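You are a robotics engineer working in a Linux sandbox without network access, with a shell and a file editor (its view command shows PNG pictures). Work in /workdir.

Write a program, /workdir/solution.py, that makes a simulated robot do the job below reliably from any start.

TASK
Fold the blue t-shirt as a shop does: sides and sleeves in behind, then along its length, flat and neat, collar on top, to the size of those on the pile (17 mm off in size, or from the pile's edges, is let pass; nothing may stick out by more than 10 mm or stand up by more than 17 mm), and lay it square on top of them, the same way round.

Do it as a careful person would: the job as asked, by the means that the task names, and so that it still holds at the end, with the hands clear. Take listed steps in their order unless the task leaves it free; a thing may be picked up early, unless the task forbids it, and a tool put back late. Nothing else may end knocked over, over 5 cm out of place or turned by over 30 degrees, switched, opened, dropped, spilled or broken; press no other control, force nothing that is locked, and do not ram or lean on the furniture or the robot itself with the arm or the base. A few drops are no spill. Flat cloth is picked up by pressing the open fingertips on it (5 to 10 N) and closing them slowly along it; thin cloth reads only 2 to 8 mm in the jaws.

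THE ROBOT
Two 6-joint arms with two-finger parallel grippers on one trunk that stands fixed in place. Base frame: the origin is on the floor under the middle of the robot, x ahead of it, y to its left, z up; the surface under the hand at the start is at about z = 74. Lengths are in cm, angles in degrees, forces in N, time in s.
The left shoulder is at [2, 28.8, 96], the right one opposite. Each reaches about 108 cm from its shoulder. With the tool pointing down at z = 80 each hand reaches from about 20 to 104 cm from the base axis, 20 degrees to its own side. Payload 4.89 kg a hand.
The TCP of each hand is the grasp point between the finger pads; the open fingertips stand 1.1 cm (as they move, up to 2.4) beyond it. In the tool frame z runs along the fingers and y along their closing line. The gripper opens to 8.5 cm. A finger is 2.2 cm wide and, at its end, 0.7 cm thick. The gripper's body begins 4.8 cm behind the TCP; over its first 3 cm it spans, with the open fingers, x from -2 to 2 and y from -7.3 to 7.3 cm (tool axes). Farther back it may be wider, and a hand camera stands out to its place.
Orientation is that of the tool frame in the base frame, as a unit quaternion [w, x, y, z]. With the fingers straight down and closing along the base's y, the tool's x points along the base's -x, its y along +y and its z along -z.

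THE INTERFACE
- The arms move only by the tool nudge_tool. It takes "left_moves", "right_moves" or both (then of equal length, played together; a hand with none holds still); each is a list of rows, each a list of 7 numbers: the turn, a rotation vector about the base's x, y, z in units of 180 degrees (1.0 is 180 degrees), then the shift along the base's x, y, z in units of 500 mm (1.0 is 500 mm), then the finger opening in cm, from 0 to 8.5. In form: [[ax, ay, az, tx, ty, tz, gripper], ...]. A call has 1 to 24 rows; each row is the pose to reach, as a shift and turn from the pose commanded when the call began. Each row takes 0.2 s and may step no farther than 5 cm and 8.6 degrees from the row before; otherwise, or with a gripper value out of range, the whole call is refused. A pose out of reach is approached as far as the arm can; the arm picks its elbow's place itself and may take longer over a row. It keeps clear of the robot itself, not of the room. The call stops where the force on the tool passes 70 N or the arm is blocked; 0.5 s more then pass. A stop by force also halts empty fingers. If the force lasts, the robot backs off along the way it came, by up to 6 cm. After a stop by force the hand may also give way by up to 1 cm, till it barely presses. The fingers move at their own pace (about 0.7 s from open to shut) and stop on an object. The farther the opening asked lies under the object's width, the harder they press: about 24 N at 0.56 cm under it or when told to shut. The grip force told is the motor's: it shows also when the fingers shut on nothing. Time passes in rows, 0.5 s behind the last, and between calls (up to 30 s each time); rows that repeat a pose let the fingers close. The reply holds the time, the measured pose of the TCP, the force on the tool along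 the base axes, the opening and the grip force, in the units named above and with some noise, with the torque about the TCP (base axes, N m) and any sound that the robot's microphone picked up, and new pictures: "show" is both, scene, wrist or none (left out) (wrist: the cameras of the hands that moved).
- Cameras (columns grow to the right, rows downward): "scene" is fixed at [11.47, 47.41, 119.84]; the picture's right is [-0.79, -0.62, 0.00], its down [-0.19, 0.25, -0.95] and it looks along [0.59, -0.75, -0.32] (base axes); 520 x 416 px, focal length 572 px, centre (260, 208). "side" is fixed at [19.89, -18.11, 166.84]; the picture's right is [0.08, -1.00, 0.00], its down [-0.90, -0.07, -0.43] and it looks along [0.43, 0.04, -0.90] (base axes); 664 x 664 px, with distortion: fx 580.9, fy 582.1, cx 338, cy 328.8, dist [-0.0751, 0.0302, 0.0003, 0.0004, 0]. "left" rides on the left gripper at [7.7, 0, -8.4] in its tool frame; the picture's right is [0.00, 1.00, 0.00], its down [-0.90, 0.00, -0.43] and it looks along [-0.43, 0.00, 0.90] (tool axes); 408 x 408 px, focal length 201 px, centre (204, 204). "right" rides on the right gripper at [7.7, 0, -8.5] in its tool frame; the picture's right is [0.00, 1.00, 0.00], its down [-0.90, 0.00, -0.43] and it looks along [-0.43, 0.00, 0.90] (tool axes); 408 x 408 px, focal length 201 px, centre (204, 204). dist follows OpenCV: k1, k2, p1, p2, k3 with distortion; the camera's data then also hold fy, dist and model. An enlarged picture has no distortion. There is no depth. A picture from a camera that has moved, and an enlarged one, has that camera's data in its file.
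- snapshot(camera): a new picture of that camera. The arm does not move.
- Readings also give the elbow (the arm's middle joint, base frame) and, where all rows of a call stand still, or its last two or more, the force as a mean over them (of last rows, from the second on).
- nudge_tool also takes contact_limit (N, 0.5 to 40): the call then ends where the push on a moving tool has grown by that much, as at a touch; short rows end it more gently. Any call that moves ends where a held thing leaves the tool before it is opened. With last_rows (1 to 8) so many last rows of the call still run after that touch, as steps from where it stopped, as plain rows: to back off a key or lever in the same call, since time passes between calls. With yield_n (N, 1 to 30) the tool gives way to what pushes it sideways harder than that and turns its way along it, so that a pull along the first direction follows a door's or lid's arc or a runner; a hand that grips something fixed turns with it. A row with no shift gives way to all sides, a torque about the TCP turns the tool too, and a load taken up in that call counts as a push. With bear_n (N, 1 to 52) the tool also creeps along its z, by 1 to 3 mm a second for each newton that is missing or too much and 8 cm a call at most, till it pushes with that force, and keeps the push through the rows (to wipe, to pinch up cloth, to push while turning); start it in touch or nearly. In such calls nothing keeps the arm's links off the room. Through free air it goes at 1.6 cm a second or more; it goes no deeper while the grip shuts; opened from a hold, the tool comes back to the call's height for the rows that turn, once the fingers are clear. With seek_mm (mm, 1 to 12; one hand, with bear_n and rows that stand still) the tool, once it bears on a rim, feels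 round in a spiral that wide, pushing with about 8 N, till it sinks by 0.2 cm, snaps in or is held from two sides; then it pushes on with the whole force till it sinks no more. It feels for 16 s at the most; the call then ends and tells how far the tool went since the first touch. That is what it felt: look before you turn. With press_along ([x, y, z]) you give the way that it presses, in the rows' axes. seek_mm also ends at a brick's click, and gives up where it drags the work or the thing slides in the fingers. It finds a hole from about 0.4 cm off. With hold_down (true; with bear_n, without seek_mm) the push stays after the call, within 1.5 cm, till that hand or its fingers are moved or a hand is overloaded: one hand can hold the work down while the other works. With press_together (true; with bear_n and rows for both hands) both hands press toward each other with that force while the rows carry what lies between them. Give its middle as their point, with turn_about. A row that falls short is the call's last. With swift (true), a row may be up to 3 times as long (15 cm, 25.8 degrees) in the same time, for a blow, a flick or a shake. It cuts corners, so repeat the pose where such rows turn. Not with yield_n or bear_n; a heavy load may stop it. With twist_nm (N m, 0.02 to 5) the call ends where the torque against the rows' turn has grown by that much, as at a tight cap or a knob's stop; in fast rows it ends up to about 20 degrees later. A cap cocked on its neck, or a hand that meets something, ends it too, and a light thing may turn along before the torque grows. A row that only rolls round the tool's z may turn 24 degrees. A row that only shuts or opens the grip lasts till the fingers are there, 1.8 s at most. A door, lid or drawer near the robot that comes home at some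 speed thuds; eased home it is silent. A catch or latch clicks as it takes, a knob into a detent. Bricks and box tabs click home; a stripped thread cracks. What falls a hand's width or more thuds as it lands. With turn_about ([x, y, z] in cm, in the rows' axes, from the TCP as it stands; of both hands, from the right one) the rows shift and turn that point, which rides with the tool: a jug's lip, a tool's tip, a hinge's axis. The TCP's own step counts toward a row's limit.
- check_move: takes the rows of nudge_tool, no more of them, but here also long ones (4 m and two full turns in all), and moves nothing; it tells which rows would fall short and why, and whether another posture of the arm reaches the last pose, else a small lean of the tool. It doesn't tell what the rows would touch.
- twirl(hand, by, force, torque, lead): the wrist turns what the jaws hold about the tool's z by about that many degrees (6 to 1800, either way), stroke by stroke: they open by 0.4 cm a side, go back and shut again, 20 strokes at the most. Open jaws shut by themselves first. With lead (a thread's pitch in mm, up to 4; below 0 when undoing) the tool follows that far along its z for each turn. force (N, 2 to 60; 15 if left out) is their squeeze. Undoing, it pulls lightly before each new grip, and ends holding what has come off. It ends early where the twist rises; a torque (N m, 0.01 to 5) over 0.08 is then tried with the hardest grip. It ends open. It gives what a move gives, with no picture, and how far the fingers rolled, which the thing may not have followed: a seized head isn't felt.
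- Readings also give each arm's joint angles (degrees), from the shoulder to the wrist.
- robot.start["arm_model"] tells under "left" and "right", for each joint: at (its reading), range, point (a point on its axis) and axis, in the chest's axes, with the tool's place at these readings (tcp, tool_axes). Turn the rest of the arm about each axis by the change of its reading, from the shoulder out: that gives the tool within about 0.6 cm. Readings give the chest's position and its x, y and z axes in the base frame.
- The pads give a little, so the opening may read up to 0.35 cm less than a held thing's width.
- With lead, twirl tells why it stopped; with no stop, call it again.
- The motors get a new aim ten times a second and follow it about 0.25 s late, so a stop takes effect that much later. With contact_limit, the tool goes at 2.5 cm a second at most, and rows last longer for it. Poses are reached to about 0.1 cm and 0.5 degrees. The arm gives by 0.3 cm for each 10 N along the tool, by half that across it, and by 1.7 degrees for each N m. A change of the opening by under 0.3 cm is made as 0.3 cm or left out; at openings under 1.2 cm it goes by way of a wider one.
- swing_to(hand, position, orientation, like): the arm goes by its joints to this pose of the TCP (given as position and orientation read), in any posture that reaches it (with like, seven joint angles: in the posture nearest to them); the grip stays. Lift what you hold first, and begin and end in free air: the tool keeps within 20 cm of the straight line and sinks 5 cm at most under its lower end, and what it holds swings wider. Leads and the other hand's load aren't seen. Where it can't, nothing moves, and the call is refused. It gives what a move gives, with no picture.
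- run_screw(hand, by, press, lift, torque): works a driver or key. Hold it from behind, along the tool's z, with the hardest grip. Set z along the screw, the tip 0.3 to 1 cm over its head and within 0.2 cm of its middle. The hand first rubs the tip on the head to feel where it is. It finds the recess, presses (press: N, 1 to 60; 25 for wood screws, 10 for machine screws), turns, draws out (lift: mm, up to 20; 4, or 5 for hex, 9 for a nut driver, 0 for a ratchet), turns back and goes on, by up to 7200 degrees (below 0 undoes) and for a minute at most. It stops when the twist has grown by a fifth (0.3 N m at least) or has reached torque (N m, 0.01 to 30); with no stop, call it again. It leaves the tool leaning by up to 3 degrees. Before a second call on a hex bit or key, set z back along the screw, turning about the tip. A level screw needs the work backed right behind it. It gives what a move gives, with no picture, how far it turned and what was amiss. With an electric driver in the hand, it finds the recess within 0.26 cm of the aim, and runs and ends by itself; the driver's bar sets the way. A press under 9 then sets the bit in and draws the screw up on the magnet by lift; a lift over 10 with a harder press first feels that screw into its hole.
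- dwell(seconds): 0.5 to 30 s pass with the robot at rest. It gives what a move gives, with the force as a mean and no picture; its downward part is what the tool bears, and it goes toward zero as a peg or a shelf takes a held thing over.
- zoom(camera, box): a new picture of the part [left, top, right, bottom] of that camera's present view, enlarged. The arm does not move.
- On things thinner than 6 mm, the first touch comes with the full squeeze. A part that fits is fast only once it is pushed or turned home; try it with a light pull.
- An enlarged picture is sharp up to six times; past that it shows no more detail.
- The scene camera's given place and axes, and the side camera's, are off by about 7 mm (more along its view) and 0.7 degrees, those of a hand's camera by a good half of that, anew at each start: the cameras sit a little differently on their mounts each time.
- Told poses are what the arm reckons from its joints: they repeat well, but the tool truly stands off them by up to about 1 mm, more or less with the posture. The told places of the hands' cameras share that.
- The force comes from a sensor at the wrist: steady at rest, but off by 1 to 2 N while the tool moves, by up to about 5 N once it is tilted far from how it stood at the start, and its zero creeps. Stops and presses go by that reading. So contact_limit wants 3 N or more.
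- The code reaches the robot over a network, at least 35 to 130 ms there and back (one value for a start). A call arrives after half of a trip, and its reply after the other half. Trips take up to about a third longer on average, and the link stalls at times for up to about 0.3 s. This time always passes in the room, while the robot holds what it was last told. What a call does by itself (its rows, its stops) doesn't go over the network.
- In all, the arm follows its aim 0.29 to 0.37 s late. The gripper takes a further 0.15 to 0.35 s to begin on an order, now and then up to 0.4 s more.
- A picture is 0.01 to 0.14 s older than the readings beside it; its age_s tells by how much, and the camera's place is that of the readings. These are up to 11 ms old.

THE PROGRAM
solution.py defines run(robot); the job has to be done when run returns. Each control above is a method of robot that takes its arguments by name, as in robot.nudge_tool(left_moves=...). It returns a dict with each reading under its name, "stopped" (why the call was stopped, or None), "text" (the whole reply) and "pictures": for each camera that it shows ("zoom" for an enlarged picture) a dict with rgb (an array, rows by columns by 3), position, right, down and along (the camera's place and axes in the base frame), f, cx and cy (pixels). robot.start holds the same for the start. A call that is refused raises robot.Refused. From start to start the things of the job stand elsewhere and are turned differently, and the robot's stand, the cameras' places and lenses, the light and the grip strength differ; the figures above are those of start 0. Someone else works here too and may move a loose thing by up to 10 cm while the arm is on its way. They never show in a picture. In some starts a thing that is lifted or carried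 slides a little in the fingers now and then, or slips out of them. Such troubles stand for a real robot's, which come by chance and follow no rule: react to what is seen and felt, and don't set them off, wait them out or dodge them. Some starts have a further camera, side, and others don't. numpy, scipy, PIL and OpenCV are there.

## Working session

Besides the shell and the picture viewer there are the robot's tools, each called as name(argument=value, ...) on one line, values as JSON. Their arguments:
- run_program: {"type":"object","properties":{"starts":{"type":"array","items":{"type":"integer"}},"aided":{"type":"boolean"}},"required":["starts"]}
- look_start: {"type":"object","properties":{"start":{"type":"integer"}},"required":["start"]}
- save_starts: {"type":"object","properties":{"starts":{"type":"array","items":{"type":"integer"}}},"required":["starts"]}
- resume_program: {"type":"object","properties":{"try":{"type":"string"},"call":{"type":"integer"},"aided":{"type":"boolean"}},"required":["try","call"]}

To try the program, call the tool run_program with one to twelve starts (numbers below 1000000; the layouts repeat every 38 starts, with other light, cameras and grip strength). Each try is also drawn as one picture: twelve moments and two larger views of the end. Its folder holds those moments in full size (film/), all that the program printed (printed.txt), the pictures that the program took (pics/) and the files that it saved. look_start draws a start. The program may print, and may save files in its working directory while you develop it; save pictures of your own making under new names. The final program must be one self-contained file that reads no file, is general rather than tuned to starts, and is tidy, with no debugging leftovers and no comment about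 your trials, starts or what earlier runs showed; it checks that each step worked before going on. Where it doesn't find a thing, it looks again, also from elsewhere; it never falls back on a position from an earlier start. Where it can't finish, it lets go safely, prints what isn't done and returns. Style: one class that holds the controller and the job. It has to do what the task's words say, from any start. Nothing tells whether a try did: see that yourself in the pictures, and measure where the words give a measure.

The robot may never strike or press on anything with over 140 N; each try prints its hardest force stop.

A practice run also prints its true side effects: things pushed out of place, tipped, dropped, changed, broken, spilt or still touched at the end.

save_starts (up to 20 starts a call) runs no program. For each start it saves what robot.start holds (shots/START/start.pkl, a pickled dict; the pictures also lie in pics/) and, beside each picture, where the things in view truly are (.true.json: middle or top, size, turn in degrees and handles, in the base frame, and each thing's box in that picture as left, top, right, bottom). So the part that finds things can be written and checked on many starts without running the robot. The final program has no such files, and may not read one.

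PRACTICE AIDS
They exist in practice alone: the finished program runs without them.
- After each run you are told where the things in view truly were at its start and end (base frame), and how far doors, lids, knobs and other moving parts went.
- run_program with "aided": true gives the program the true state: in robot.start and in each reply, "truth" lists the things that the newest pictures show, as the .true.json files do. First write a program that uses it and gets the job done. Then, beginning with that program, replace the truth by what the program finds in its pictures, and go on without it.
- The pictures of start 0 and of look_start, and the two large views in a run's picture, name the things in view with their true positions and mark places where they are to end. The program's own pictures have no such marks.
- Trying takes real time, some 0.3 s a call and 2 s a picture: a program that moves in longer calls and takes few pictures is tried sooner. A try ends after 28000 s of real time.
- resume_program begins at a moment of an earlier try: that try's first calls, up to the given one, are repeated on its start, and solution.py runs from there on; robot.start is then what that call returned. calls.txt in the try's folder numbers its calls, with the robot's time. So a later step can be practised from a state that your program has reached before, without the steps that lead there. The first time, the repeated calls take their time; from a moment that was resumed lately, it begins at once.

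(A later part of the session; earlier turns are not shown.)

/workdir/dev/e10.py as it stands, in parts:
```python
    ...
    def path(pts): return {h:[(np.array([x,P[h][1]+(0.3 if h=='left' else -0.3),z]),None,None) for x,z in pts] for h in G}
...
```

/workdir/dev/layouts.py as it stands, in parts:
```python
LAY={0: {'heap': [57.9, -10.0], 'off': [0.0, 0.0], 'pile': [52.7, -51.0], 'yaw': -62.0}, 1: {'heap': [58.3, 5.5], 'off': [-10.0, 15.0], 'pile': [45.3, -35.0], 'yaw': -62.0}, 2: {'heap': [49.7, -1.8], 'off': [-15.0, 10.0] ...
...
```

```bash
cd /workdir; cat src/30_eyes.py
```

```text
    # ------------------------------------------------------------------ eyes

    @staticmethod
    def colours(picture):
        return cv2.GaussianBlur(picture["rgb"].astype(np.float32), (0, 0), 0.8) + 2

    @staticmethod
    def blobs(mask):
        """Outlines, in pixels, of the sizeable patches of a mask."""
        mask = cv2.morphologyEx(mask.astype(np.uint8), cv2.MORPH_OPEN, np.ones((2, 2), np.uint8), anchor=(0, 0))
        outlines, _ = cv2.findContours(mask, cv2.RETR_EXTERNAL, cv2.CHAIN_APPROX_NONE)
        return [o[:, 0].astype(float) + 1 for o in outlines if cv2.contourArea(o) > 400]

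    @staticmethod
    def in_full_view(pixels):
        """Is this outline clear of the picture's border and of the open fingers?"""
        across, down = np.abs(pixels[:, 0] - 204), pixels[:, 1]
        return across.max() < 200 and down.min() > 3 and down.max() < 320 and not np.any((across > 62) & (down > 224))

    def shirt_in(self, picture):
        """The pixel outline of the largest patch of blue cloth, or None."""
        red, green, blue = np.moveaxis(self.colours(picture), -1, 0)
        found = self.blobs((blue > 1.2 * red + 3) & (blue > 1.15 * green))
        found = [o for o in found if 200 < area(to_plane(picture, o, self.table)) < 2500]
        return max(found, key=area, default=None)

    def shows_print(self, picture, pixels):
        """Does the print on the shirt's front show inside this outline?"""
        inside = cv2.fillPoly(np.zeros(picture["rgb"].shape[:2], np.uint8), [pixels.astype(np.int32)], 1)
        inside = cv2.erode(inside, np.ones((7, 7), np.uint8)) > 0
        red, green, blue = self.colours(picture)[inside].T
        return np.count_nonzero((red > 0.85 * blue) & (red > 2 * np.median(red)) & (blue > 0.8 * red)) > 12

    def sample(self, picture, places, z):
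        """The colours at these places on the level z, NaN where the picture doesn't show them."""
        at = to_pixels(picture, np.concatenate([places, np.full((*places.shape[:2], 1), z)], -1)).astype(np.float32)
        seen = cv2.remap(self.colours(picture), at[..., 0], at[..., 1], cv2.INTER_LINEAR)
        across, down = np.abs(at[..., 0] - 204), at[..., 1]
        seen[(across > 202) | (down < 1) | (down > 330) | ((across > 62) & (down > 222))] = np.nan
        return seen

    def top_view(self, picture, xs, ys):
        """Hue of the bench on a grid: log(blue / red) and log(green / red), NaN where unseen."""
        seen = self.sample(picture, np.stack(np.meshgrid(xs, ys, indexing="ij"), -1), self.table)
        hue = np.log(seen[..., :0:-1] / seen[..., :1])
        hue[seen[..., 0] > 250] = -0.55, -0.25
        return hue

    @staticmethod
    def end_of_wood(places, hue):
        """The first of these places at which the wood's warm hue gives way to a greyer one."""
        seen = np.count_nonzero(np.isfinite(hue), axis=1) > 5
        level = np.nanmedian(hue[seen], axis=1)
        steps = np.array([np.median(level[i:i + 4]) - np.median(level[i - 7:i - 1]) for i in range(7, len(level) - 2)])
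        if len(steps) == 0 or steps.max() < 0.1:
            return None
        return places[seen][8 + np.argmax(steps > min(0.2, 0.7 * steps.max()))]

    def bench_in(self, picture, heap):
        """The bench's front edge, its back wall and the nearest thing left of the heap."""
        middle = centroid(heap)
        xs, ys = middle[0] + np.arange(-55, 55, 0.5), middle[1] + np.arange(-16, 55, 0.5)
        hue = self.top_view(picture, xs, ys)
        hue[cv2.dilate((hue[..., 0] > 0.3).astype(np.uint8), np.ones((7, 7), np.uint8)) > 0] = np.nan
        strip = hue[:, ys < middle[1] + 20, 0]
        nearer, farther = xs < middle[0], xs > middle[0] + 12
        front = self.end_of_wood(xs[nearer][::-1], strip[nearer][::-1])
        back = self.end_of_wood(xs[farther], strip[farther])
        if front is None or back is None or back - front < 55:
            return None
        beside = ys > heap[:, 1].max() + 3
        hue = hue[(xs > front + 2) & (xs < back - 6)][:, beside]
        foreign = (np.abs(hue - np.nanmedian(hue, axis=(0, 1))) > 0.3).any(axis=-1)
        taken = (np.count_nonzero(foreign, axis=0) > 3) | np.isnan(hue[..., 0]).all(axis=0)
        return front, back, ys[beside][np.argmax(taken) if taken.any() else -1]

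    def pile_in(self, picture):
        """The pixel outline of the pile's top shirt, which is of a much deeper yellow than the wood."""
        red, green, blue = np.moveaxis(self.colours(picture), -1, 0)
        yellow = cv2.medianBlur(np.log(green / blue) - 1.5 * np.log(red / green), 3)
        warm = (red > 1.3 * blue) & (red > 30) & (red > 0.9 * green)
        if np.count_nonzero(warm) < 2000:
            return None
        wood = np.percentile(yellow[warm], 35)
        deep = warm & (yellow > wood + 0.22)
        if not deep.any():
            return None
        for pixels in self.blobs(warm & (yellow > 0.58 * wood + 0.42 * np.median(yellow[deep]))):
            outline = to_plane(picture, pixels, self.table + 3)
            size = cv2.minAreaRect(outline.astype(np.float32))[1]
            if 12 < min(size) and max(size) < 32 and area(outline) > 0.8 * np.prod(size):
                return pixels
        return None

    @staticmethod
    def rectangle(outline, toward=0):
        """Middle, bearing (the one nearer to toward), length and width of a folded shirt's outline."""
        points = along_line(np.r_[outline, outline[:1]], 0.2)

        def extent(degrees):
            return np.diff(np.percentile(points @ axes(degrees).T, [4, 96], axis=0), axis=0)

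        way = min(np.arange(0, 90, 0.5), key=lambda degrees: extent(degrees).prod())
        way += 90 * np.argmax(extent(way))
        way = toward + wrap(2 * (way - toward)) / 2
        low, high = np.percentile(points @ axes(way).T, [1, 99], axis=0)
        return (low + high) / 2 @ axes(way), way, *(high - low)

    def collar_bearing(self, picture, box, z):
        """Toward which end of a folded shirt the collar lies: its seams show as lines across the middle."""
        middle, way, length, _ = box
        lines = []
        for end in (way, way + 180):
            local = np.stack(np.meshgrid(length / 2 - np.arange(1.5, 8, 0.15), np.arange(-2, 2, 0.2)), -1)
            profile = np.log(self.sample(picture, middle + local @ axes(end), z)[..., 0]).mean(axis=0)
            lines.append(np.abs(profile[8:] - 2 * profile[4:-4] + profile[:-8]).mean())
        return wrap(way + 180 * np.argmax(lines))

    @staticmethod
    def fit(pattern, outline, origin, way):
        """Shift and turn a pattern of points onto an outline; gives origin, bearing and the share that lies on it."""
        points = along_line(np.r_[outline, outline[:1]], 0.2)
        tree = cKDTree(points)
        for slack in np.linspace(4, 1, 25):
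            gaps, nearest = tree.query(origin + pattern @ axes(way))
            weights = 1 / (1 + (gaps / slack) ** 2) ** 2
            mean = [np.average(p, axis=0, weights=weights) for p in (pattern, points[nearest])]
            spread = (weights * (pattern - mean[0]).T) @ (points[nearest] - mean[1])
            way = math.degrees(math.atan2(spread[0, 1] - spread[1, 0], np.trace(spread)))
            origin = mean[1] - mean[0] @ axes(way)
        return origin, way, np.mean(1 / (1 + (gaps / 1.5) ** 4))

    @staticmethod
    def hem_in(outline, expected):
        """The corners of the edge that looks most like the hem: straight, wide and square to the sides."""
        tree = cKDTree(along_line(np.r_[outline, outline[:1]], 0.3))
        best, found = 0.3, None
        for way in range(0, 360, 5):
            left, right = (outline[np.argmax(outline @ heading(way + side))] for side in (-45, 45))
            width, inward = np.linalg.norm(left - right), heading(bearing(left - right) - 90)
            if 15 < width < 2 * HALF_WIDTH + 3:
                gaps, _ = tree.query(along_line([left + 18 * inward, left, right, right + 18 * inward], 1))
                score = np.mean(1 / (1 + (gaps / 1.5) ** 2)) + width / 80 - 0.3 * inward @ expected
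                if score > best:
                    best, found = score, (left, right, inward)
        return found

    def park(self, hand, beside):
        """A waypoint out of the way of the other hand and of its view."""
        return dict(xy=(min(beside[0], 52), beside[1] + 29 * OUTWARD[hand]), z=self.table + 32, yaw=0, lean=0, opening=OPEN)

    def look(self, target, height=41, hand=None):
        """A picture from above this place, by the hand that is nearer to it."""
        hand = hand or min(HANDS, key=lambda h: np.linalg.norm(target - self.shoulder[h][:2]))
        other = HANDS[hand == "left"]
        above = dict(xy=target + (7.7 - 0.14 * (height + 11), 0), z=self.table + height, yaw=0, lean=0, opening=OPEN)
        paths = {hand: [above], other: [self.park(other, target)]}
        for h in HANDS:
            paths[h].insert(0, dict(z=max(self.state[h][2], self.table + 16)))
        if not self.move(paths):
            self.move({other: paths[other]})
            self.move({hand: paths[hand]})
        return self.robot.snapshot(camera=hand)["pictures"][hand]

    def find(self, detect, guess, name, height=41, hand=None):
        """Look for a thing until it is in full view; gives the picture and its outline in pixels."""
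        for aside in ((0, 0), (0, -25), (0, 22), (-15, -10), (12, -10)):
            target = guess + aside
            for rise in (0, 3, 8):
                picture = self.look(np.clip(target, *self.lookouts), height + rise, hand)
                pixels = detect(picture)
                if pixels is None:
                    break
                if self.in_full_view(pixels):
                    return picture, pixels
                outline = to_plane(picture, pixels, self.table)
                target = (outline.min(axis=0) + outline.max(axis=0)) / 2
        raise RuntimeError(f"the {name} was not found")

    def see_shirt(self, height=41, level=0.5):
        """The shirt's outline on the bench, and whether its front shows."""
        picture, pixels = self.find(self.shirt_in, self.shirt, "blue t-shirt", height)
        outline = to_plane(picture, pixels, self.table + level)
        self.shirt = (outline.min(axis=0) + outline.max(axis=0)) / 2
        return outline, self.shows_print(picture, pixels)
```

```bash
cd /workdir; cat src/40_spread.py src/50_fold.py
```

```text
    # ---------------------------------------------------------------- survey

    def survey(self):
        """Find the shirt, the pile and the free part of the bench."""
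        for hand in HANDS:
            pixels = self.shirt_in(self.robot.start["pictures"][hand])
            if pixels is not None:
                self.shirt = centroid(to_plane(self.robot.start["pictures"][hand], pixels, self.table))
                break
        self.move({h: [dict(z=self.table + 34)] for h in HANDS})
        heap, _ = self.see_shirt()
        for aside in ((-14, 5), (-20, 8), (-9, 0)):
            bench = self.bench_in(self.look(self.shirt + aside, 43), heap)
            if bench:
                self.front, self.back, self.left_end = bench
                break
        else:
            raise RuntimeError("the bench's edges were not found")
        self.lookouts[:, 0] = self.front + 12, self.back - 20
        self.see_pile(np.array([self.front + 27, self.left_end - 66]))

    def see_pile(self, guess):
        """Find the pile and the wall beside it, and take the pile's height from two views of it."""
        picture, pixels = self.find(self.pile_in, guess, "pile", 38, "right")
        middle = centroid(to_plane(picture, pixels, self.table + 3))
        xs, ys = middle[0] + np.arange(-20, 10, 0.5), middle[1] - np.arange(0, 50, 0.5)
        hue = self.top_view(picture, xs, ys)[..., 0].T
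        hue[:, (xs < self.front + 1) | (xs > self.back - 1)] = np.nan
        hue[hue < np.nanpercentile(hue[:20], 80) - 0.3] = np.nan
        self.right_wall = self.end_of_wood(ys, hue) or middle[1] - 18
        self.lookouts[0, 1] = self.right_wall + 21
        views = [self.find(self.pile_in, middle + (0, aside), "pile", 25, "right") for aside in (14, 0)]
        self.pile_level = min(self.table + np.arange(1, 10, 0.1), key=lambda z: np.linalg.norm(
            centroid(to_plane(*views[0], z)) - centroid(to_plane(*views[1], z))))
        self.measure_pile(*views[1])

    def measure_pile(self, picture, pixels):
        self.pile_outline = to_plane(picture, pixels, self.pile_level)
        box = self.rectangle(self.pile_outline)
        self.pile = self.rectangle(self.pile_outline, self.collar_bearing(picture, box, self.pile_level + 1))

    def free_strip(self):
        """The stretch of bench, in y, between the pile and the things on the left."""
        return self.pile_outline[:, 1].max() + 1, self.left_end

    # ------------------------------------------------------------- spreading

    @staticmethod
    def pair(middle, line, span):
        """Places for the two hands; the line runs from the right hand to the left."""
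        return {h: middle + OUTWARD[h] * span / 2 * heading(line) for h in HANDS}

    def lay_track(self, way):
        """Where the hands' middle begins and ends a lay along this bearing."""
        right, left = self.free_strip()
        if way == 0:
            y = np.clip(0, right + 24, left - 24) if left - right > 48 else (left + right) / 2
            end = np.clip(self.front + LENGTH, 64.5, 86)
            return np.array([end - 43, y]), np.array([end, y])
        ends = np.clip(np.clip(0, right + 24, left - 26) + np.array([-21, 21]), right + 5, left - 7)
        return [np.array([self.front + 24, y]) for y in (ends if way == 90 else ends[::-1])]

    def strain(self, line, way, span):
        """How far the hands would have to lean for such a lay."""
        leans = [self.lean_to_reach(h, np.r_[place, self.table + z], (0, 0))
                 for middle, z in zip(self.lay_track(way), (LENGTH, 1))
                 for h, place in self.pair(middle, line, span).items()]
        return max(180 if lean is None else np.linalg.norm(lean) for lean in leans)

    def carry(self, waypoints, **options):
        """Take both hands through these waypoints; tell whether they arrived and still hold the cloth."""
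        arrived = self.move({h: [w[h] for w in waypoints] for h in HANDS}, **options)
        return arrived and all(self.holds(h) for h in HANDS)

    def relay(self, grips, length, turn):
        """Hang the shirt from two places and lay it out again; gives the direction of the lay, or None.

        If the arms can turn the hanging shirt by the given angle, it is laid away from the robot.
        Otherwise it is laid sideways, from where it can be taken up either way round.
        """
        first, span = bearing(grips[0] - grips[1]), np.linalg.norm(grips[0] - grips[1])
        sideways = abs(turn) > 112
        if abs(wrap(first + (0 if sideways else turn) - 90)) > 90:
            grips, first = grips[::-1], first + 180
        first = 90 + wrap(first - 90)
        line, way = 90, 0
        if sideways:
            line, way = min(((a, b) for a in (0, 180) for b in (90, -90)),
                            key=lambda c: max(25, self.strain(*c, span + 4)) + abs(c[0] - first) / 20)
        places = dict(zip(HANDS, grips))
        yaws = {h: self.yaw_for(h, places[h], first + 90, line - first) for h in HANDS}
        if not self.pinch(places, yaws):
            self.let_go()
            return None

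        def waypoint(at, height, now=line, **more):
            return {h: dict(xy=place, z=self.table + height, yaw=yaws[h] + now - first, **more)
                    for h, place in self.pair(at, now, span).items()}

        middle = (grips[0] + grips[1]) / 2
        above = (middle + self.shirt) / 2
        held = self.carry([waypoint(middle, 6, first), waypoint(above, 24, first)])
        if held:
            span = min(span + 7, 33)
            self.carry([waypoint(above, 24, first)], step=0.45, contact_limit=3)
            span = np.linalg.norm((self.state["left"] - self.state["right"])[:2]) - 1.2
            held = all(self.holds(h) for h in HANDS)
        begin, end = self.lay_track(way)
        travel, ahead = np.linalg.norm(end - begin), heading(way)
        hang = [waypoint(above, length, first)]
        hang += [waypoint(above + share * (begin - above), length + 3, first + share * (line - first),
                          lean=-20 * share * ahead * (way == 0)) for share in (0.25, 0.5, 0.75, 1, 1, 1)]
        lay = [waypoint(begin + ahead, length - 1), waypoint(begin + (travel - 9) * ahead, 6.5, lean=0),
               waypoint(end, 1.3)]
        held = held and self.carry(hang) and self.carry(lay, step=4)
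        self.shirt = (begin + end) / 2
        if not held:
            self.put_down()
            return None
        self.let_go(onward=ahead)
        return ahead

    def put_down(self):
        """Lower whatever is still held onto the middle of the free bench, and let go."""
        holding = [h for h in HANDS if self.holds(h)]
        if holding:
            self.shirt = np.array([self.front + 25, np.mean(self.free_strip())])
            shift = self.shirt - np.mean([self.state[h][:2] for h in holding], axis=0)
            paths = {h: [dict(by=shift + (8, 0)), dict(by=(-16, 0), z=self.table + 5, lean=0)] for h in holding}
            paths.update({h: [self.park(h, self.shirt)] for h in HANDS if h not in holding})
            self.move(paths)
        self.let_go()

    @staticmethod
    def inset(outline, point, depth):
        """The place this deep inside the outline, beside its nearest point."""
        edge = outline[np.argmin(np.linalg.norm(outline - point, axis=1))]
        tried = [edge + depth * heading(degrees) for degrees in range(0, 360, 10)]
        return max(tried, key=lambda place: depth_inside(outline, place))

    def lies_ready(self, outline, face_up):
        """Does the shirt lie flat and face down, collar toward the robot and sleeves out?  Notes its frame."""
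        *self.frame, match = self.fit(body_pattern(), outline, centroid(outline) + (23, 0), 180)
        u, v = self.local(outline).T
        self.note("fit", *self.frame, match, face_up, area(outline), u.min(), v[u > 22].max(), v[u > 22].min(), np.ptp(v[u < 5]) if u.min() < 5 else 0)
        return (not face_up and match > 0.93 and abs(wrap(self.frame[1] - 180)) < 12 and -3 < u.min() < 3.5
                and min(v[u > 22].max(), -v[u > 22].min()) > HALF_WIDTH + 4 and np.ptp(v[u < 5]) > 2 * HALF_WIDTH - 3)

    def local(self, points):
        return (points - self.frame[0]) @ axes(self.frame[1]).T

    def placed(self, u, v):
        return self.frame[0] + np.array([u, v]) @ axes(self.frame[1])

    def spread(self):
        """Hang and lay the shirt until it lies ready to be folded."""
        hem_end = np.zeros(2)
        for _ in range(self.passes):
            outline, face_up = self.see_shirt()
            if self.lies_ready(outline, face_up):
                return True
            hem = self.hem_in(outline, hem_end) if area(outline) > 650 else None
            if hem:
                left, right, inward = hem
                grips = [left + 1.6 * unit(right - left) + 1.2 * inward, right + 1.6 * unit(left - right) + 1.2 * inward]
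                ahead = self.relay(grips, 42, wrap(180 * (not face_up) - bearing(inward)))
            else:
                hull = cv2.convexHull(outline.astype(np.float32))[:, 0]
                gaps = np.linalg.norm(hull[:, None] - hull, axis=-1)
                tips = hull[list(np.unravel_index(np.argmax(gaps * (gaps < 32)), gaps.shape))]
                ahead = self.relay([self.inset(outline, tip, 2.2) for tip in tips], 38, 180)
            hem_end = np.zeros(2) if ahead is None else ahead if hem else -ahead
        return False

    # --------------------------------------------------------------- folding

    def turn_over(self, grips, goals, yaws, rise, landing, lean=0, **pinch):
        """Pinch the cloth at two places and take it over in an arc to the goals; tell whether it got there."""
        if not self.pinch(grips, yaws, **pinch):
            self.let_go()
            return False
        onward = unit(sum(goals[h] - grips[h] for h in HANDS))
        arc = []
        for angle in np.linspace(0, np.pi, 13)[1:]:
            share = (1 - math.cos(angle)) / 2
            arc.append({h: dict(xy=grips[h] + share * (goals[h] - grips[h]), lean=-lean * angle / np.pi * onward,
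                                z=self.table + 0.2 + share * landing
                                + rise * np.linalg.norm(goals[h] - grips[h]) * math.sin(angle)) for h in HANDS})
        held = self.carry(arc)
        self.let_go(onward=0.75 * onward)
        return held

    def fold_side(self, side, half_width):
        """Take the sleeve and the corner of the hem at this side (the sign of v) over onto the back."""
        outline, _ = self.see_shirt()
        *self.frame, match = self.fit(body_pattern(self.open_sides), outline, *self.frame)
        u, v = (self.local(along_line(np.r_[outline, outline[:1]], 0.2)) * (1, side)).T
        self.note("side", side, *self.frame, match, [[round(f(v[abs(u - a) < 1]), 1) for a in (4, 12, 20, 28, 36)] for f in (min, max)])
        cuff = u[(u > ARMPIT - 4) & (v > v[u > ARMPIT - 4].max() - 1)].mean()
        corner = u[v > HALF_WIDTH - 4].min() + 2
        near = HANDS[int(side > 0) ^ self.swap]
        grips, goals, yaws = {}, {}, {}
        for hand in HANDS:
            at = cuff if hand == near else corner
            edge = np.percentile(v[(abs(u - at) < 1) & (v > 5)], 80)
            line = half_width - 0.45 - self.taper * (hand == near)
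            grips[hand] = self.placed(at, side * (edge - 1.2))
            goals[hand] = self.placed(at, side * (2 * line - (edge - 2.95) + 0.5))
            yaws[hand] = self.yaw_for(hand, grips[hand], self.frame[1] + 90)
        self.open_sides = [s for s in self.open_sides if s != side]
        return self.turn_over(grips, goals, yaws, 0.4, 1.2, self.side_lean)

    def see_box(self, toward, level, height=41):
        """The folded shirt's outline and its rectangle: middle, bearing, length and width."""
        outline, _ = self.see_shirt(height, level)
        return outline, self.rectangle(outline, toward)

    def end_grips(self, outline, box, spacing, depth):
        """Two places this deep inside the end of a folded shirt that is opposite its collar."""
        middle, way, length, _ = box
        u, v = ((along_line(np.r_[outline, outline[:1]], 0.2) - middle) @ axes(way).T).T
        centre = (v[u < 6 - length / 2].max() + v[u < 6 - length / 2].min()) / 2
        sides = {h: centre - OUTWARD[h] * spacing / 2 for h in HANDS}
        return {h: middle + (np.median(u[(abs(v - sides[h]) < 1) & (u < 0)]) + depth, sides[h]) @ axes(way) for h in HANDS}

    @staticmethod
    def side_by_side(way):
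        """Yaws that close the fingers along this bearing, with both cameras on the outside."""
        return {h: wrap(2 * way) / 2 - 90 * OUTWARD[h] for h in HANDS}

    def fold_length(self, length):
        """Take the hem over to just short of the collar."""
        outline, box = self.see_box(180, 0.8)
        self.note("strip", *box)
        grips = self.end_grips(outline, box, 12.6, 1.3)
        crease = box[0] + (box[2] / 2 - length + 0.3) * heading(box[1])
        goals = {h: grips[h] + (2 * (crease - grips[h]) @ heading(box[1]) - 1.75) * heading(box[1]) for h in HANDS}
        return self.turn_over(grips, goals, self.side_by_side(box[1]), 0.37, 1.8, self.hem_lean, thickness=0.6)

    # --------------------------------------------------------------- piling

    def common_lean(self, tips, wish):
        """The lean nearest to the wish with which both arms reach these places and clear the wall."""
        leans = np.stack(np.meshgrid(np.arange(-20, 66, 4), np.arange(-64, 42, 4)), -1).reshape(-1, 2)
        for lean in sorted([wish, *leans], key=lambda lean: np.linalg.norm(lean - wish)):
            ends = {h: self.forearm_end(h, tips[h], lean) for h in HANDS}
            if (max(map(np.linalg.norm, ends.values())) < ARM_LENGTH and np.linalg.norm(lean) < 66
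                    and (ends["right"] + self.shoulder["right"])[1] > self.right_wall + 7):
                return lean
        raise RuntimeError("the pile is out of reach")

    def lay_on_pile(self):
        """Hang the folded shirt from its crease and lay it on the pile, collar up."""
        self.measure_pile(*self.find(self.pile_in, self.pile[0], "pile", 25, "right"))
        outline, box = self.see_box(180, 1.3, 28)
        self.note("package", *box, "pile", *self.pile)
        grips = self.end_grips(outline, box, 13.4, 1.5)
        first, span = bearing(grips["left"] - grips["right"]), np.linalg.norm(grips["left"] - grips["right"])
        middle, way, _, _ = self.pile
        top, hanging = self.pile_level + 1.1, box[2] - 1.5
        yaws = self.side_by_side(way)

        def over_pile(along, height, lean):
            tips = {h: np.r_[place, top + height] for h, place in self.pair(middle + along * heading(way), way + 90, span + 0.5).items()}
            lean = self.common_lean(tips, lean * heading(way))
            return {h: dict(xy=tips[h][:2], z=tips[h][2], yaw=yaws[h], lean=lean) for h in HANDS}

        end = 1.8 - box[2] / 2
        lay = [over_pile(end + 22 - travel, height, lean) for travel, height, lean in (
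            (0, hanging + 3, 20), (0, hanging + 1, 20), (3, hanging - 2.5, 20), (9, 11.5, 25), (16, 4.5, 35), (22, 1.6, self.pile_lean))]
        self.note("leans", [w["left"]["lean"] for w in lay])
        if not self.pinch(grips, self.side_by_side(box[1]), 4.5, 1.2):
            self.let_go()
            return False
        inward = heading(box[1])
        lift = [{h: dict(xy=grips[h] + shift * inward, z=self.table + height) for h in HANDS}
                for shift, height in ((0.5, 7.5), (4.5, 16.5), (6.5, 24.5), (8, 29))]
        if not (self.carry(lift, step=3.5) and self.carry([lay[0]] * 4, step=3.5) and self.carry(lay[1:], step=3)):
            self.put_down()
            return False
        self.let_go(onward=-0.6 * heading(way), opening=3.0)
        self.shirt = middle
        return True
```

```bash
cd /workdir; cat mk.sh lg.sh dev/hooks.py dev/x3.py dev/mock.py dev/seq.py; head -c 1500 dev/layouts.py
```

```text
#!/bin/bash
cd /workdir; cat src/*.py dev/hooks.py dev/layouts.py dev/$1.py > solution.py; python -c "import solution" && rm -f log.txt
#!/bin/bash
r=$1; shift
for s in "$@"; do echo == $s; grep -h -e "  >" -e '!' -e Error /workdir/runs/${r}_start$s/log.txt | grep -v -e 'as much as was asked' -e '> bench' -e "^    ! \['stops so far[^']*'\]$" | cut -c1-${W:-150}; done


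import time
LOG = open("log.txt", "w")
def say(*a): print(*a, file=LOG, flush=True)
def true_shirt(rep):
    L = [t for t in rep.get("truth") or [] if t["name"] == "blue t-shirt"]
    return L[0] if L else None
class Spy:
    def __init__(s, robot):
        s.r = robot; s.start = robot.start; s.Refused = robot.Refused; s.n = 0
    def __getattr__(s, name):
        import sys
        def call(**kw):
            rep = getattr(s.r, name)(**kw); s.n += 1
            f = sys._getframe(1); names = []
            while f and f.f_code.co_name != "run":
                if f.f_code.co_name not in ("send", "move"): names.append(f.f_code.co_name)
                f = f.f_back
            line = f"[{s.n}] {name[:4]} {'<'.join(names[:2])} t={rep.get('time', 0):.0f}"
            for h in HANDS:
                if h + "_moves" in kw and name == "nudge_tool":
                    line += f" |{h[0]} {np.round(rep[h + '_position'], 1).tolist()} F{np.linalg.norm(rep[h + '_contact_force']):.0f} w{rep[h + '_grip_width']} g{rep[h + '_grasp_force']:.0f}"
            say(line)
            x = [l for l in rep["text"].split("\n") if l and not l.startswith(("left_", "right_", "chest", "time", "left joints", "right joints"))]
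            if x and name == "nudge_tool": say("    !", x)
            t = true_shirt(rep)
            if t and name != "nudge_tool": say("    T", t["own_corners"], t["neck"], t["top_z"], t["lies_open"])
            return rep
        return call
def rnd(x):
    if isinstance(x,(str,bool,np.bool_)) or x is None: return x
    if isinstance(x,dict): return {k:rnd(v) for k,v in x.items()}
    try: return np.round(np.asarray(x,float),2).tolist()
    except Exception: return [rnd(v) for v in x]
def note(*a): say('  >',*[rnd(x) for x in a])
def guarded(fn):
    def run(robot):
        import traceback
        try: fn(robot)
        except Exception as e:
            say(traceback.format_exc()); print('EXC',repr(e)[:150])
    return run
class Dev(ShirtFolder):
    passes=5; swap=0; taper=0.3; side_lean=0; hem_lean=30; pile_lean=40
    def note(self,*a): note(*a)
@guarded
def run(robot):
    f=Dev(Spy(robot)); s,L=layout(robot); k=[0,9,13,3,30,32,2,37,16,7].index(s)
    f.side_lean=[0,35][k%2]
    f.survey(); f.note('bench',f.front,f.back,f.left_end,f.right_wall,L['off'],'pile',*f.pile,f.pile_level,L['pile'],L['yaw']+90)
    if not f.spread(): return
    f.open_sides=[1,-1]
    if not (f.fold_side(1,8.9) and f.fold_side(-1,8.9) and f.fold_length(22.4) and f.lay_on_pile()): return
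    o,box=f.see_box(f.pile[1],5.5,28); f.note('final',*box)
"""Offline smoke test: python dev/mock.py start [stage-list]; a paper model of the shirt."""
import sys,os,copy,math; sys.path[:0]=['/workdir','/workdir/dev']; os.chdir('/tmp')
import numpy as np, cv2, solution as S
from scipy.spatial.transform import Rotation as R
from geo import start,truth,save
HALF=[(0,0),(0,15.2),(25.7,15.2),(23,19),(30,21.5),(37,15),(40.5,9.5),(43.5,4.5),(42.7,0)]
def full(h): h=np.array(h,float); return np.r_[h,(h*(1,-1))[::-1][1:-1]]
SH={'flat':full(HALF),'rough':full([(0,0),(0,12),(20,13),(36,8),(38,0)]),
    'strip':full([(0,0),(0,9),(40.5,9),(43.5,4.5),(42.7,0)]),'pack':full([(21,0),(21,9),(40.5,9),(43.5,4.5),(42.7,0)])}
class Mock:
    class Refused(Exception): pass
    def __init__(s,n,script):
        s.start=start(n); s.L=S.LAY[n%38]; s.start['truth']=list(truth(n).values()); s.script=list(script)
        s.rep={k:copy.deepcopy(v) for k,v in s.start.items() if k not in('pictures',)}
        s.rep.update(stopped=None,text='')
        s.poly=np.array(s.L['heap'])+np.array([(13,0),(5,8),(-7,8),(-13,0),(-6,-8),(7,-8)])@S.axes(125); s.face=False
        s.held={}; s.track=[]; s.log=[]; s.level=74.3
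    def pose(s,h):
        w,x,y,z=s.rep[h+'_orientation']; return np.array(s.rep[h+'_position'],float),R.from_quat([x,y,z,w])
    def nudge_tool(s,left_moves=None,right_moves=None,**o):
        ms={h:m for h,m in(('left',left_moves),('right',right_moves)) if m}
        assert len({len(m) for m in ms.values()})==1 and 1<=len(next(iter(ms.values())))<=24
        released=False; paths={}
        for h,m in ms.items():
            p,q=s.pose(h); lp,lq=p,q; paths[h]=[]
            for r in m:
                assert 0<=r[6]<=8.5 and all(type(v) is float for v in r),r
                np_,nq=p+50*np.array(r[3:6]),R.from_rotvec(np.pi*np.array(r[:3]))*q
                assert np.linalg.norm(np_-lp)<=5 and (nq*lq.inv()).magnitude()<=math.radians(8.6)
                lp,lq=np_,nq; paths[h].append((lp,lq))
            x,y,z,w=lq.as_quat(); s.rep[h+'_position']=lp.tolist(); s.rep[h+'_orientation']=[w,x,y,z]
            g=m[-1][6]; s.rep[h+'_grip_width']=max(g,0.3)
            if g==0 and h not in s.held: s.held[h]=lp
            if g>0 and h in s.held: released=True
        s.log.append(paths)
        if s.held and not released: s.track.append({h:s.pose(h)[0] for h in s.held})
        if released:
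            if s.script: s.script.pop(0)(s)
            s.held={}; s.track=[]
        s.rep['time']+=0.2*len(m)+0.5
        return copy.deepcopy(s.rep)
    def snapshot(s,camera):
        p,q=s.pose(camera); P=dict(position=p+q.apply([7.7,0,-8.4]),right=q.apply([0,1,0]),down=q.apply([-.903,0,-.43]),along=q.apply([-.43,0,.903]),f=201,cx=204,cy=204)
        im=np.full((408,408,3),110,np.uint8); off=np.array(s.L['off'])
        def fill(poly,z,c):
            poly=S.along_line(np.r_[poly,poly[:1]],1); pts=np.c_[poly,np.full(len(poly),z)]
            pts=pts[(pts-P['position'])@P['along']>3]
            if len(pts)>2: cv2.fillPoly(im,[np.round(S.to_pixels(P,pts)*8).astype(np.int32)],c,shift=3)
        fill(off+np.array([(33,-75),(95,-75),(95,80),(33,80)]),74,(170,130,85))
        fill(off+np.array([(57,24),(67,24),(67,34),(57,34)]),74,(150,30,30))
        A=S.axes(s.L['yaw']+90)
        fill(s.L['pile']+np.array([(11,9),(11,-9),(-11,-9),(-11,9)])@A,77.1,(170,135,45))
        fill(s.L['pile']+np.array([(7,3),(7,-3),(6.3,-3),(6.3,3)])@A,78,(140,110,36))
        fill(s.poly,s.level,(45,80,130))
        if s.face: fill(S.centroid(s.poly)+np.array([(2,2),(2,-2),(-2,-2),(-2,2)]),s.level,(220,220,220))
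        P['rgb']=im; return dict(pictures={camera:P},text='',stopped=None)
    def dwell(s,seconds): return copy.deepcopy(s.rep)
def lay(kind,by,face):
    def go(s):
        a,b=[np.mean([p[:2] for p in t.values()],0) for t in (s.track[-2],s.track[-1])]
        way=round(S.bearing(b-a)/90)*90; s.face=face
        s.poly=b+(SH[kind]-((40,0) if by=='top' else (1,0)))@S.axes(way if by=='top' else way+180); s.frame=(b+S.heading(way),way+180)
    return go
def keep(kind):
    def go(s): s.poly=s.frame[0]+(SH[kind] if isinstance(kind,str) else kind)@S.axes(s.frame[1])
    return go
def onpile(s):
    s.poly=s.L['pile']+(SH['pack']-(32.25,0))@S.axes(s.L['yaw']+90); s.level=79.3; s.face=True
h=np.array(HALF,float); ONE=np.r_[h,[(43.5,-4.5),(40.5,-9),(0,-9)]]
SCRIPT=[lay('rough','top',False),lay('flat','hem',False),keep(ONE*(1,-1)),keep('strip'),keep('pack'),onpile]
if __name__=='__main__':
    for n in map(int,sys.argv[1:]):
        m=Mock(n,SCRIPT); S.run(m); print(n,'time',round(m.rep['time']),'left',len(m.script))
# seq.py run first_call px starts... : top views of the shirt after each step
import sys,re,glob; sys.path[:0]=['/workdir','/workdir/dev']
import os; os.chdir('/tmp')
import numpy as np, cv2
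from geo import *
import importlib.util
src=''.join(open(f).read() for f in sorted(glob.glob('/workdir/src/*.py'))); S={}; exec(src,S)
f=S['ShirtFolder'].__new__(S['ShirtFolder']); f.table=74.
run,first,px=sys.argv[1],int(sys.argv[2]),int(sys.argv[3]); H=float(os.environ.get('H',30)); rows=[]
for s in sys.argv[4:]:
    d=f'/workdir/runs/{run}_start{s}'; row=[]
    for p in sorted(glob.glob(d+'/pics/*.png')):
        n=int(os.path.basename(p)[:3])
        if n<first or 'side' in p or 'scene' in p or 'zoom' in p: continue
        P=loadpic(p); o=f.shirt_in(P)
        if o is None or not f.in_full_view(o): continue
        o=S['to_plane'](P,o,74.5); c=(o.min(0)+o.max(0))/2; res=2*H/px
        im=ortho(P,c[0]-H,c[0]+H,c[1]-H,c[1]+H,74.5,res)[:px,:px].astype(np.float32)
        g=190/np.percentile(im[...,2],97); im=np.clip(im*g,0,255).astype(np.uint8)
        im=grid(im,c[0]-H,c[0]+H,c[1]-H,c[1]+H,res) if os.environ.get('G') else im.copy()
        cv2.putText(im,f'{s}:{n}',(3,px-5),0,0.5,(255,0,0),1,cv2.LINE_AA); row.append(im)
    rows.append(row[-int(os.environ.get('N',99)):])
if os.environ.get('C'):
    allr=sum(rows,[]); C=int(os.environ['C']); rows=[allr[i:i+C] for i in range(0,len(allr),C)]
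W=max(map(len,rows)); save('/workdir/out/a.png',np.vstack([np.hstack(r+[np.zeros((px,px,3),np.uint8)]*(W-len(r))) for r in rows]))
LAY={0: {'heap': [57.9, -10.0], 'off': [0.0, 0.0], 'pile': [52.7, -51.0], 'yaw': -62.0}, 1: {'heap': [58.3, 5.5], 'off': [-10.0, 15.0], 'pile': [45.3, -35.0], 'yaw': -62.0}, 2: {'heap': [49.7, -1.8], 'off': [-15.0, 10.0], 'pile': [54.2, -45.6], 'yaw': -88.0}, 3: {'heap': [51.6, -2.3], 'off': [-10.0, 15.0], 'pile': [60.1, -28.1], 'yaw': -75.0}, 4: {'heap': [62.0, -0.9], 'off': [0.0, 10.0], 'pile': [68.4, -33.5], 'yaw': -67.0}, 5: {'heap': [65.4, 5.4], 'off': [0.0, 15.0], 'pile': [56.5, -28.9], 'yaw': -57.0}, 6: {'heap': [48.7, -19.6], 'off': [-15.0, -5.0], 'pile': [39.2, -47.7], 'yaw': -94.0}, 7: {'heap': [60.7, 3.8], 'off': [-5.0, 15.0], 'pile': [59.3, -25.7], 'yaw': -93.0}, 8: {'heap': [53.1, 9.3], 'off': [-10.0, 15.0], 'pile': [44.8, -30.7], 'yaw': -116.0}, 9: {'heap': [78.4, -12.8], 'off': [15.0, 5.0], 'pile': [74.0, -38.9], 'yaw': -73.0}, 10: {'heap': [72.5, -12.2], 'off': [5.0, 5.0], 'pile': [68.7, -34.6], 'yaw': -77.0}, 11: {'heap': [54.3, -4.7], 'off': [-10.0, 5.0], 'pile': [48.8, -45.7], 'yaw': -75.0}, 12: {'heap': [55.1, 1.4], 'off': [-10.0, 10.0], 'pile': [52.2, -37.1], 'yaw': -56.0}, 13: {'heap': [57.0, 1.3], 'off': [0.0, 10.0], 'pile': [67.6, -42.6], 'yaw': -59.0}, 14: {'heap': [59.8, -10.4], 'off': [0.0, 0.0], 'pile': [51.8, -51.2], 'yaw': -111.0}, 15: {'heap': [46.3, -2.1], 'off': [-15.0, 15.0], 'pile': [37.2, -33.1], 'yaw': -69.0}, 16: {'heap': [39.0, -0.3], 'off': [-15.0, 10.0], 'pile': [53.5, -40.9], 'yaw': -118.0}, 17: {'heap': [54.4, 1.3], 'off': [-10.0, 10
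```

```bash
cd /workdir; ls runs/021_start3 runs/021_start3/film; cat dev/geo.py | head -60; python - <<'E'
import sys; sys.path.insert(0,'dev')
exec(open('dev/layouts.py').read().split('\n')[0])
for k,v in LAY.items(): print(k,v['off'],v['pile'],v['yaw']+90,v['heap'])
E
tail -n +2 dev/layouts.py
```

```text
runs/021_start3:
calls.txt
film
film.png
log.txt
pics
printed.txt
solution.py

runs/021_start3/film:
00_0s.png
01_13s.png
02_39s.png
03_50s.png
04_65s.png
05_80s.png
06_96s.png
07_109s.png
08_125s.png
09_140s.png
10_169s.png
11_183s.png
import numpy as np, cv2, pickle, json, glob
def project(cam,P):
    P=np.asarray(P,float)-np.asarray(cam['position'])
    z=P@np.asarray(cam['along']); x=P@np.asarray(cam['right'])/z; y=P@np.asarray(cam['down'])/z
    if cam.get('dist') is not None:
        k1,k2,p1,p2,k3=cam['dist']; r2=x*x+y*y; g=1+k1*r2+k2*r2**2+k3*r2**3
        x,y=x*g+2*p1*x*y+p2*(r2+2*x*x), y*g+p1*(r2+2*y*y)+2*p2*x*y
    u=cam['cx']+cam['f']*x; v=cam['cy']+cam.get('fy',cam['f'])*y
    u=np.where(z>0,u,-1e4)
    return np.stack([u,v],-1)
def ortho(cam,x0,x1,y0,y1,z=74,res=0.2):
    xs=np.arange(x1,x0,-res); ys=np.arange(y1,y0,-res)
    X,Y=np.meshgrid(xs,ys,indexing='ij')
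    uv=project(cam,np.stack([X,Y,np.full_like(X,z)],-1)).astype(np.float32)-0.5
    return cv2.remap(cam['rgb'],uv[...,0],uv[...,1],cv2.INTER_LINEAR)
def grid(im,x0,x1,y0,y1,res,step=10):
    im=im.copy(); ov=im.copy()
    for x in np.arange(np.ceil(x0/step)*step,x1,step):
        r=int((x1-x)/res); cv2.line(ov,(0,r),(im.shape[1],r),(255,255,255),1); cv2.putText(im,str(int(x)),(2,r-2),0,0.45,(255,255,0),1); cv2.putText(ov,str(int(x)),(2,r-2),0,0.45,(255,255,0),1)
    for y in np.arange(np.ceil(y0/step)*step,y1,step):
        c=int((y1-y)/res); cv2.line(ov,(c,0),(c,im.shape[0]),(255,255,255),1); cv2.putText(im,str(int(y)),(c+2,12),0,0.45,(255,255,0),1); cv2.putText(ov,str(int(y)),(c+2,12),0,0.45,(255,255,0),1)
    return cv2.addWeighted(im,0.75,ov,0.25,0)
def start(s): return pickle.load(open(f'/workdir/shots/{s}/start.pkl','rb'))
def truth(s):
    things={}
    for f in glob.glob(f'/workdir/shots/{s}/pics/*.true.json'):
        for t in json.load(open(f))['things']: things[t['name']]=t
    return things
def loadpic(path):
    d=json.load(open(path[:-4]+'.json')); d['rgb']=cv2.imread(path)[...,::-1].copy(); return d
def save(path,im): cv2.imwrite(path,im[...,::-1])
0 [0.0, 0.0] [52.7, -51.0] 28.0 [57.9, -10.0]
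1 [-10.0, 15.0] [45.3, -35.0] 28.0 [58.3, 5.5]
2 [-15.0, 10.0] [54.2, -45.6] 2.0 [49.7, -1.8]
3 [-10.0, 15.0] [60.1, -28.1] 15.0 [51.6, -2.3]
4 [0.0, 10.0] [68.4, -33.5] 23.0 [62.0, -0.9]
5 [0.0, 15.0] [56.5, -28.9] 33.0 [65.4, 5.4]
6 [-15.0, -5.0] [39.2, -47.7] -4.0 [48.7, -19.6]
7 [-5.0, 15.0] [59.3, -25.7] -3.0 [60.7, 3.8]
8 [-10.0, 15.0] [44.8, -30.7] -26.0 [53.1, 9.3]
9 [15.0, 5.0] [74.0, -38.9] 17.0 [78.4, -12.8]
10 [5.0, 5.0] [68.7, -34.6] 13.0 [72.5, -12.2]
11 [-10.0, 5.0] [48.8, -45.7] 15.0 [54.3, -4.7]
12 [-10.0, 10.0] [52.2, -37.1] 34.0 [55.1, 1.4]
13 [0.0, 10.0] [67.6, -42.6] 31.0 [57.0, 1.3]
14 [0.0, 0.0] [51.8, -51.2] -21.0 [59.8, -10.4]
15 [-15.0, 15.0] [37.2, -33.1] 21.0 [46.3, -2.1]
16 [-15.0, 10.0] [53.5, -40.9] -28.0 [39.0, -0.3]
17 [-10.0, 10.0] [45.5, -46.1] -14.0 [54.4, 1.3]
18 [10.0, 10.0] [69.1, -28.7] -29.0 [73.0, 2.4]
19 [-5.0, 15.0] [44.9, -25.0] 9.0 [59.5, 5.4]
20 [-10.0, 10.0] [47.4, -38.4] -11.0 [55.6, -7.6]
21 [5.0, -25.0] [58.1, -71.7] -24.0 [65.0, -35.5]
22 [-5.0, 15.0] [50.8, -35.8] -25.0 [59.1, 0.0]
23 [15.0, 15.0] [78.0, -35.7] -22.0 [75.7, -2.8]
24 [0.0, 15.0] [61.6, -30.9] -29.0 [67.9, 7.1]
25 [-10.0, 15.0] [47.2, -33.3] 21.0 [48.2, 2.5]
26 [5.0, 5.0] [68.4, -38.9] -1.0 [71.4, -4.6]
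27 [10.0, 0.0] [67.7, -53.5] 32.0 [66.2, -15.7]
28 [10.0, 10.0] [77.0, -39.2] -21.0 [71.8, -6.9]
29 [-5.0, 5.0] [45.6, -44.4] 15.0 [57.2, -6.5]
30 [-10.0, 5.0] [55.1, -45.8] -31.0 [57.7, -11.0]
31 [0.0, 10.0] [64.8, -38.3] 7.0 [64.8, -7.1]
32 [-15.0, -5.0] [46.4, -48.9] 1.0 [48.9, -23.3]
33 [-10.0, 10.0] [52.5, -30.7] 18.0 [55.3, 1.3]
34 [0.0, 15.0] [62.0, -27.6] 15.0 [64.2, -0.4]
35 [0.0, 10.0] [56.3, -36.0] 16.0 [65.0, -8.0]
36 [0.0, 10.0] [52.8, -42.7] 22.0 [61.4, -6.9]
37 [15.0, 15.0] [69.5, -39.7] 16.0 [76.6, 6.8]
def layout(robot):
    t=[t for t in robot.start['truth'] if t['name']=='blue t-shirt'][0]
    s=min(LAY,key=lambda s:np.hypot(LAY[s]['heap'][0]-t['centre'][0],LAY[s]['heap'][1]-t['centre'][1]))
    return s,LAY[s]
def shirt(rep):
    return [t for t in rep['truth'] if t['name']=='blue t-shirt'][0]
```

```bash
cd /workdir; G=1 H=30 N=6 python dev/seq.py 021 10 260 3 7 37 13; grep -v "^    T" runs/021_start3/log.txt | cut -c1-170 | tail -60
```

```text
[32] nudg look<find t=76 |l [45.7, 7.5, 117.5] F1 w8.52 g0 |r [45.3, -21.6, 108.5] F1 w8.52 g0
[33] snap look<find t=0
  > fit [71.14, 7.18] -178.94 0.99 False 1264.47 2.08 19.17 -21.95 30.68
[34] nudg pinch<relay t=80 |l [66.9, 20.6, 76.8] F0 w3.48 g0 |r [66.8, -6.7, 76.8] F1 w3.57 g0
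[35] nudg pinch<relay t=84 |l [67.0, 20.5, 76.6] F6 w0.45 g30 |r [66.9, -6.6, 76.7] F7 w0.39 g30
[36] nudg carry<relay t=86 |l [57.2, 21.2, 100.1] F1 w0.45 g30 |r [57.4, -6.2, 100.2] F1 w0.39 g30
[37] nudg carry<relay t=88 |l [57.4, 22.1, 100.5] F3 w0.45 g29 |r [57.3, -7.1, 100.4] F3 w0.39 g30
    ! ["stopped in row 5 (left hand): the force on the tool changed by as much as was asked; the commanded pose now lies on the row's line, as far along as the tool got"]
[38] nudg carry<relay t=91 |l [24.7, 21.5, 121.3] F1 w0.45 g30 |r [24.6, -6.6, 121.3] F1 w0.39 g29
[39] nudg carry<relay t=96 |l [66.8, 21.5, 77.7] F1 w0.45 g30 |r [66.8, -6.5, 77.8] F2 w0.39 g30
[40] nudg let_go<relay t=98 |l [66.8, 21.5, 77.7] F1 w2.04 g0 |r [66.8, -6.6, 77.8] F1 w2.01 g0
[41] nudg let_go<relay t=100 |l [69.7, 21.5, 88.8] F1 w2.04 g0 |r [69.8, -6.5, 88.7] F1 w2.01 g0
[42] nudg look<find t=103 |l [45.7, 7.4, 117.4] F0 w8.52 g0 |r [45.3, -21.6, 108.5] F1 w8.52 g0
[43] snap look<find t=0
  > fit [72.07, 7.46] -179.61 0.99 False 1288.79 2.05 21.16 -20.03 30.78
[44] nudg look<find t=105 |l [49.4, 6.8, 117.5] F1 w8.52 g0 |r [49.0, -22.2, 108.5] F1 w8.52 g0
[45] snap look<find t=0
  > side 1.0 [72.19, 7.6] -179.29 0.98 [[-15.5, -15.8, -16.0, -20.2, -18.2], [15.4, 15.4, 15.6, 21.0, 18.5]]
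[46] nudg pinch<turn_over t=109 |l [68.3, -6.6, 76.9] F1 w3.57 g0 |r [43.5, -12.6, 76.8] F1 w3.51 g0
[47] nudg pinch<turn_over t=112 |l [68.4, -6.7, 76.7] F6 w0.27 g30 |r [43.6, -12.5, 76.8] F7 w0.33 g29
[48] nudg carry<turn_over t=114 |l [68.0, 4.0, 77.1] F3 w0.27 g30 |r [43.2, 9.8, 77.2] F1 w0.33 g30
[49] nudg let_go<turn_over t=116 |l [68.1, 3.9, 77.4] F2 w1.95 g0 |r [43.2, 9.8, 77.4] F1 w2.01 g0
[50] nudg let_go<turn_over t=118 |l [68.1, 6.2, 88.4] F2 w1.95 g0 |r [43.2, 12.1, 88.4] F2 w2.01 g0
[51] nudg look<find t=120 |l [63.8, 6.4, 98.0] F2 w8.52 g0 |r [45.1, 0.7, 97.6] F1 w8.52 g0
    ! ['left hand out of reach, approached as far as the arm can: row 4 (row 4: the arm would meet the other arm; short by 3.2 cm and 4.0 degrees)']
[52] nudg look<find t=122 |r [49.3, -22.2, 108.5] F1 w8.52 g0
[53] nudg look<find t=125 |l [49.6, 6.8, 117.4] F1 w8.52 g0
[54] snap look<find t=0
  > side -1.0 [72.69, 6.88] 179.95 0.98 [[-8.4, -8.8, -8.4, -8.3, -8.3], [15.1, 15.3, 15.7, 20.4, 18.5]]
[55] nudg pinch<turn_over t=128 |l [43.2, 26.1, 76.9] F1 w3.48 g0 |r [68.1, 20.8, 76.9] F1 w3.48 g0
[56] nudg pinch<turn_over t=132 |l [43.3, 26.1, 76.7] F8 w0.33 g30 |r [68.1, 20.8, 76.9] F8 w0.33 g30
[57] nudg carry<turn_over t=135 |l [43.2, 4.9, 77.2] F1 w0.33 g30 |r [68.0, 10.8, 77.1] F2 w0.33 g29
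[58] nudg let_go<turn_over t=136 |l [43.3, 4.9, 77.5] F2 w2.01 g0 |r [68.1, 10.8, 77.4] F2 w2.01 g0
[59] nudg let_go<turn_over t=138 |l [43.2, 2.6, 88.4] F2 w2.01 g0 |r [68.1, 8.5, 88.4] F1 w2.01 g0
[60] nudg look<find t=140 |l [50.1, 12.7, 117.4] F1 w8.52 g0 |r [49.7, -16.3, 108.4] F1 w8.52 g0
[61] snap look<find t=0
  > strip [49.96, 7.26] 180.0 42.08 16.23
[62] nudg pinch<turn_over t=144 |l [69.3, 13.5, 77.1] F0 w3.51 g0 |r [69.5, 1.0, 77.2] F1 w3.57 g0
[63] nudg pinch<turn_over t=146 |l [69.3, 13.5, 76.8] F7 w0.51 g30 |r [69.5, 1.0, 76.9] F7 w0.45 g30
[64] nudg carry<turn_over t=150 |l [33.3, 13.6, 77.9] F3 w0.48 g30 |r [33.0, 0.8, 77.8] F1 w0.39 g30
[65] nudg let_go<turn_over t=152 |l [33.4, 13.5, 78.0] F1 w1.95 g0 |r [33.2, 0.9, 78.1] F2 w2.01 g0
[66] nudg let_go<turn_over t=153 |l [31.0, 13.6, 89.1] F1 w1.95 g0 |r [30.8, 0.9, 89.1] F2 w2.01 g0
[67] nudg look<find t=156 |l [52.0, 0.8, 108.4] F1 w8.52 g0 |r [62.5, -28.2, 101.4] F1 w8.52 g0
[68] snap look<find t=0
[69] nudg look<find t=158 |l [52.2, 7.2, 104.4] F1 w8.52 g0 |r [50.0, -21.7, 108.5] F1 w8.52 g0
[70] snap look<find t=0
[71] nudg look<find t=160 |l [42.7, 7.6, 107.5] F0 w8.52 g0 |r [40.8, -21.4, 108.4] F1 w8.52 g0
[72] snap look<find t=0
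  > package [40.28, 7.53] 180.5 21.3 16.59 pile [59.85, -28.32] 15.5 21.45 17.88
  > leans [[19.27, 5.34], [19.27, 5.34], [19.27, 5.34], [24.09, 6.68], [33.73, 9.35], [38.55, 10.69]]
[73] nudg pinch<lay_on_pile t=163 |l [49.3, 14.3, 77.7] F1 w4.53 g0 |r [49.2, 1.0, 77.7] F1 w4.53 g0
[74] nudg pinch<lay_on_pile t=166 |l [49.3, 14.3, 77.3] F7 w0.6 g30 |r [49.2, 1.0, 77.4] F7 w0.69 g30
[75] nudg carry<lay_on_pile t=169 |l [41.2, 14.3, 105.1] F1 w0.57 g30 |r [41.1, 0.8, 105.2] F1 w0.63 g30
[76] nudg carry<lay_on_pile t=173 |l [69.9, -18.4, 104.1] F2 w0.51 g30 |r [73.6, -31.7, 104.0] F4 w0.63 g30
[77] nudg carry<lay_on_pile t=176 |l [47.9, -24.4, 82.4] F2 w0.51 g29 |r [51.7, -37.8, 82.4] F4 w0.6 g30
[78] nudg let_go<lay_on_pile t=178 |l [48.0, -24.4, 82.3] F1 w3.0 g0 |r [51.7, -37.8, 82.4] F2 w3.0 g0
[79] nudg let_go<lay_on_pile t=179 |l [46.2, -25.0, 93.4] F1 w3.0 g0 |r [49.9, -38.3, 93.3] F2 w3.0 g0
[80] nudg look<find t=183 |l [51.9, 0.7, 108.5] F0 w8.52 g0 |r [62.1, -28.2, 104.5] F2 w8.52 g0
[81] snap look<find t=0
  > final [59.59, -28.28] 12.0 21.71 18.29
```

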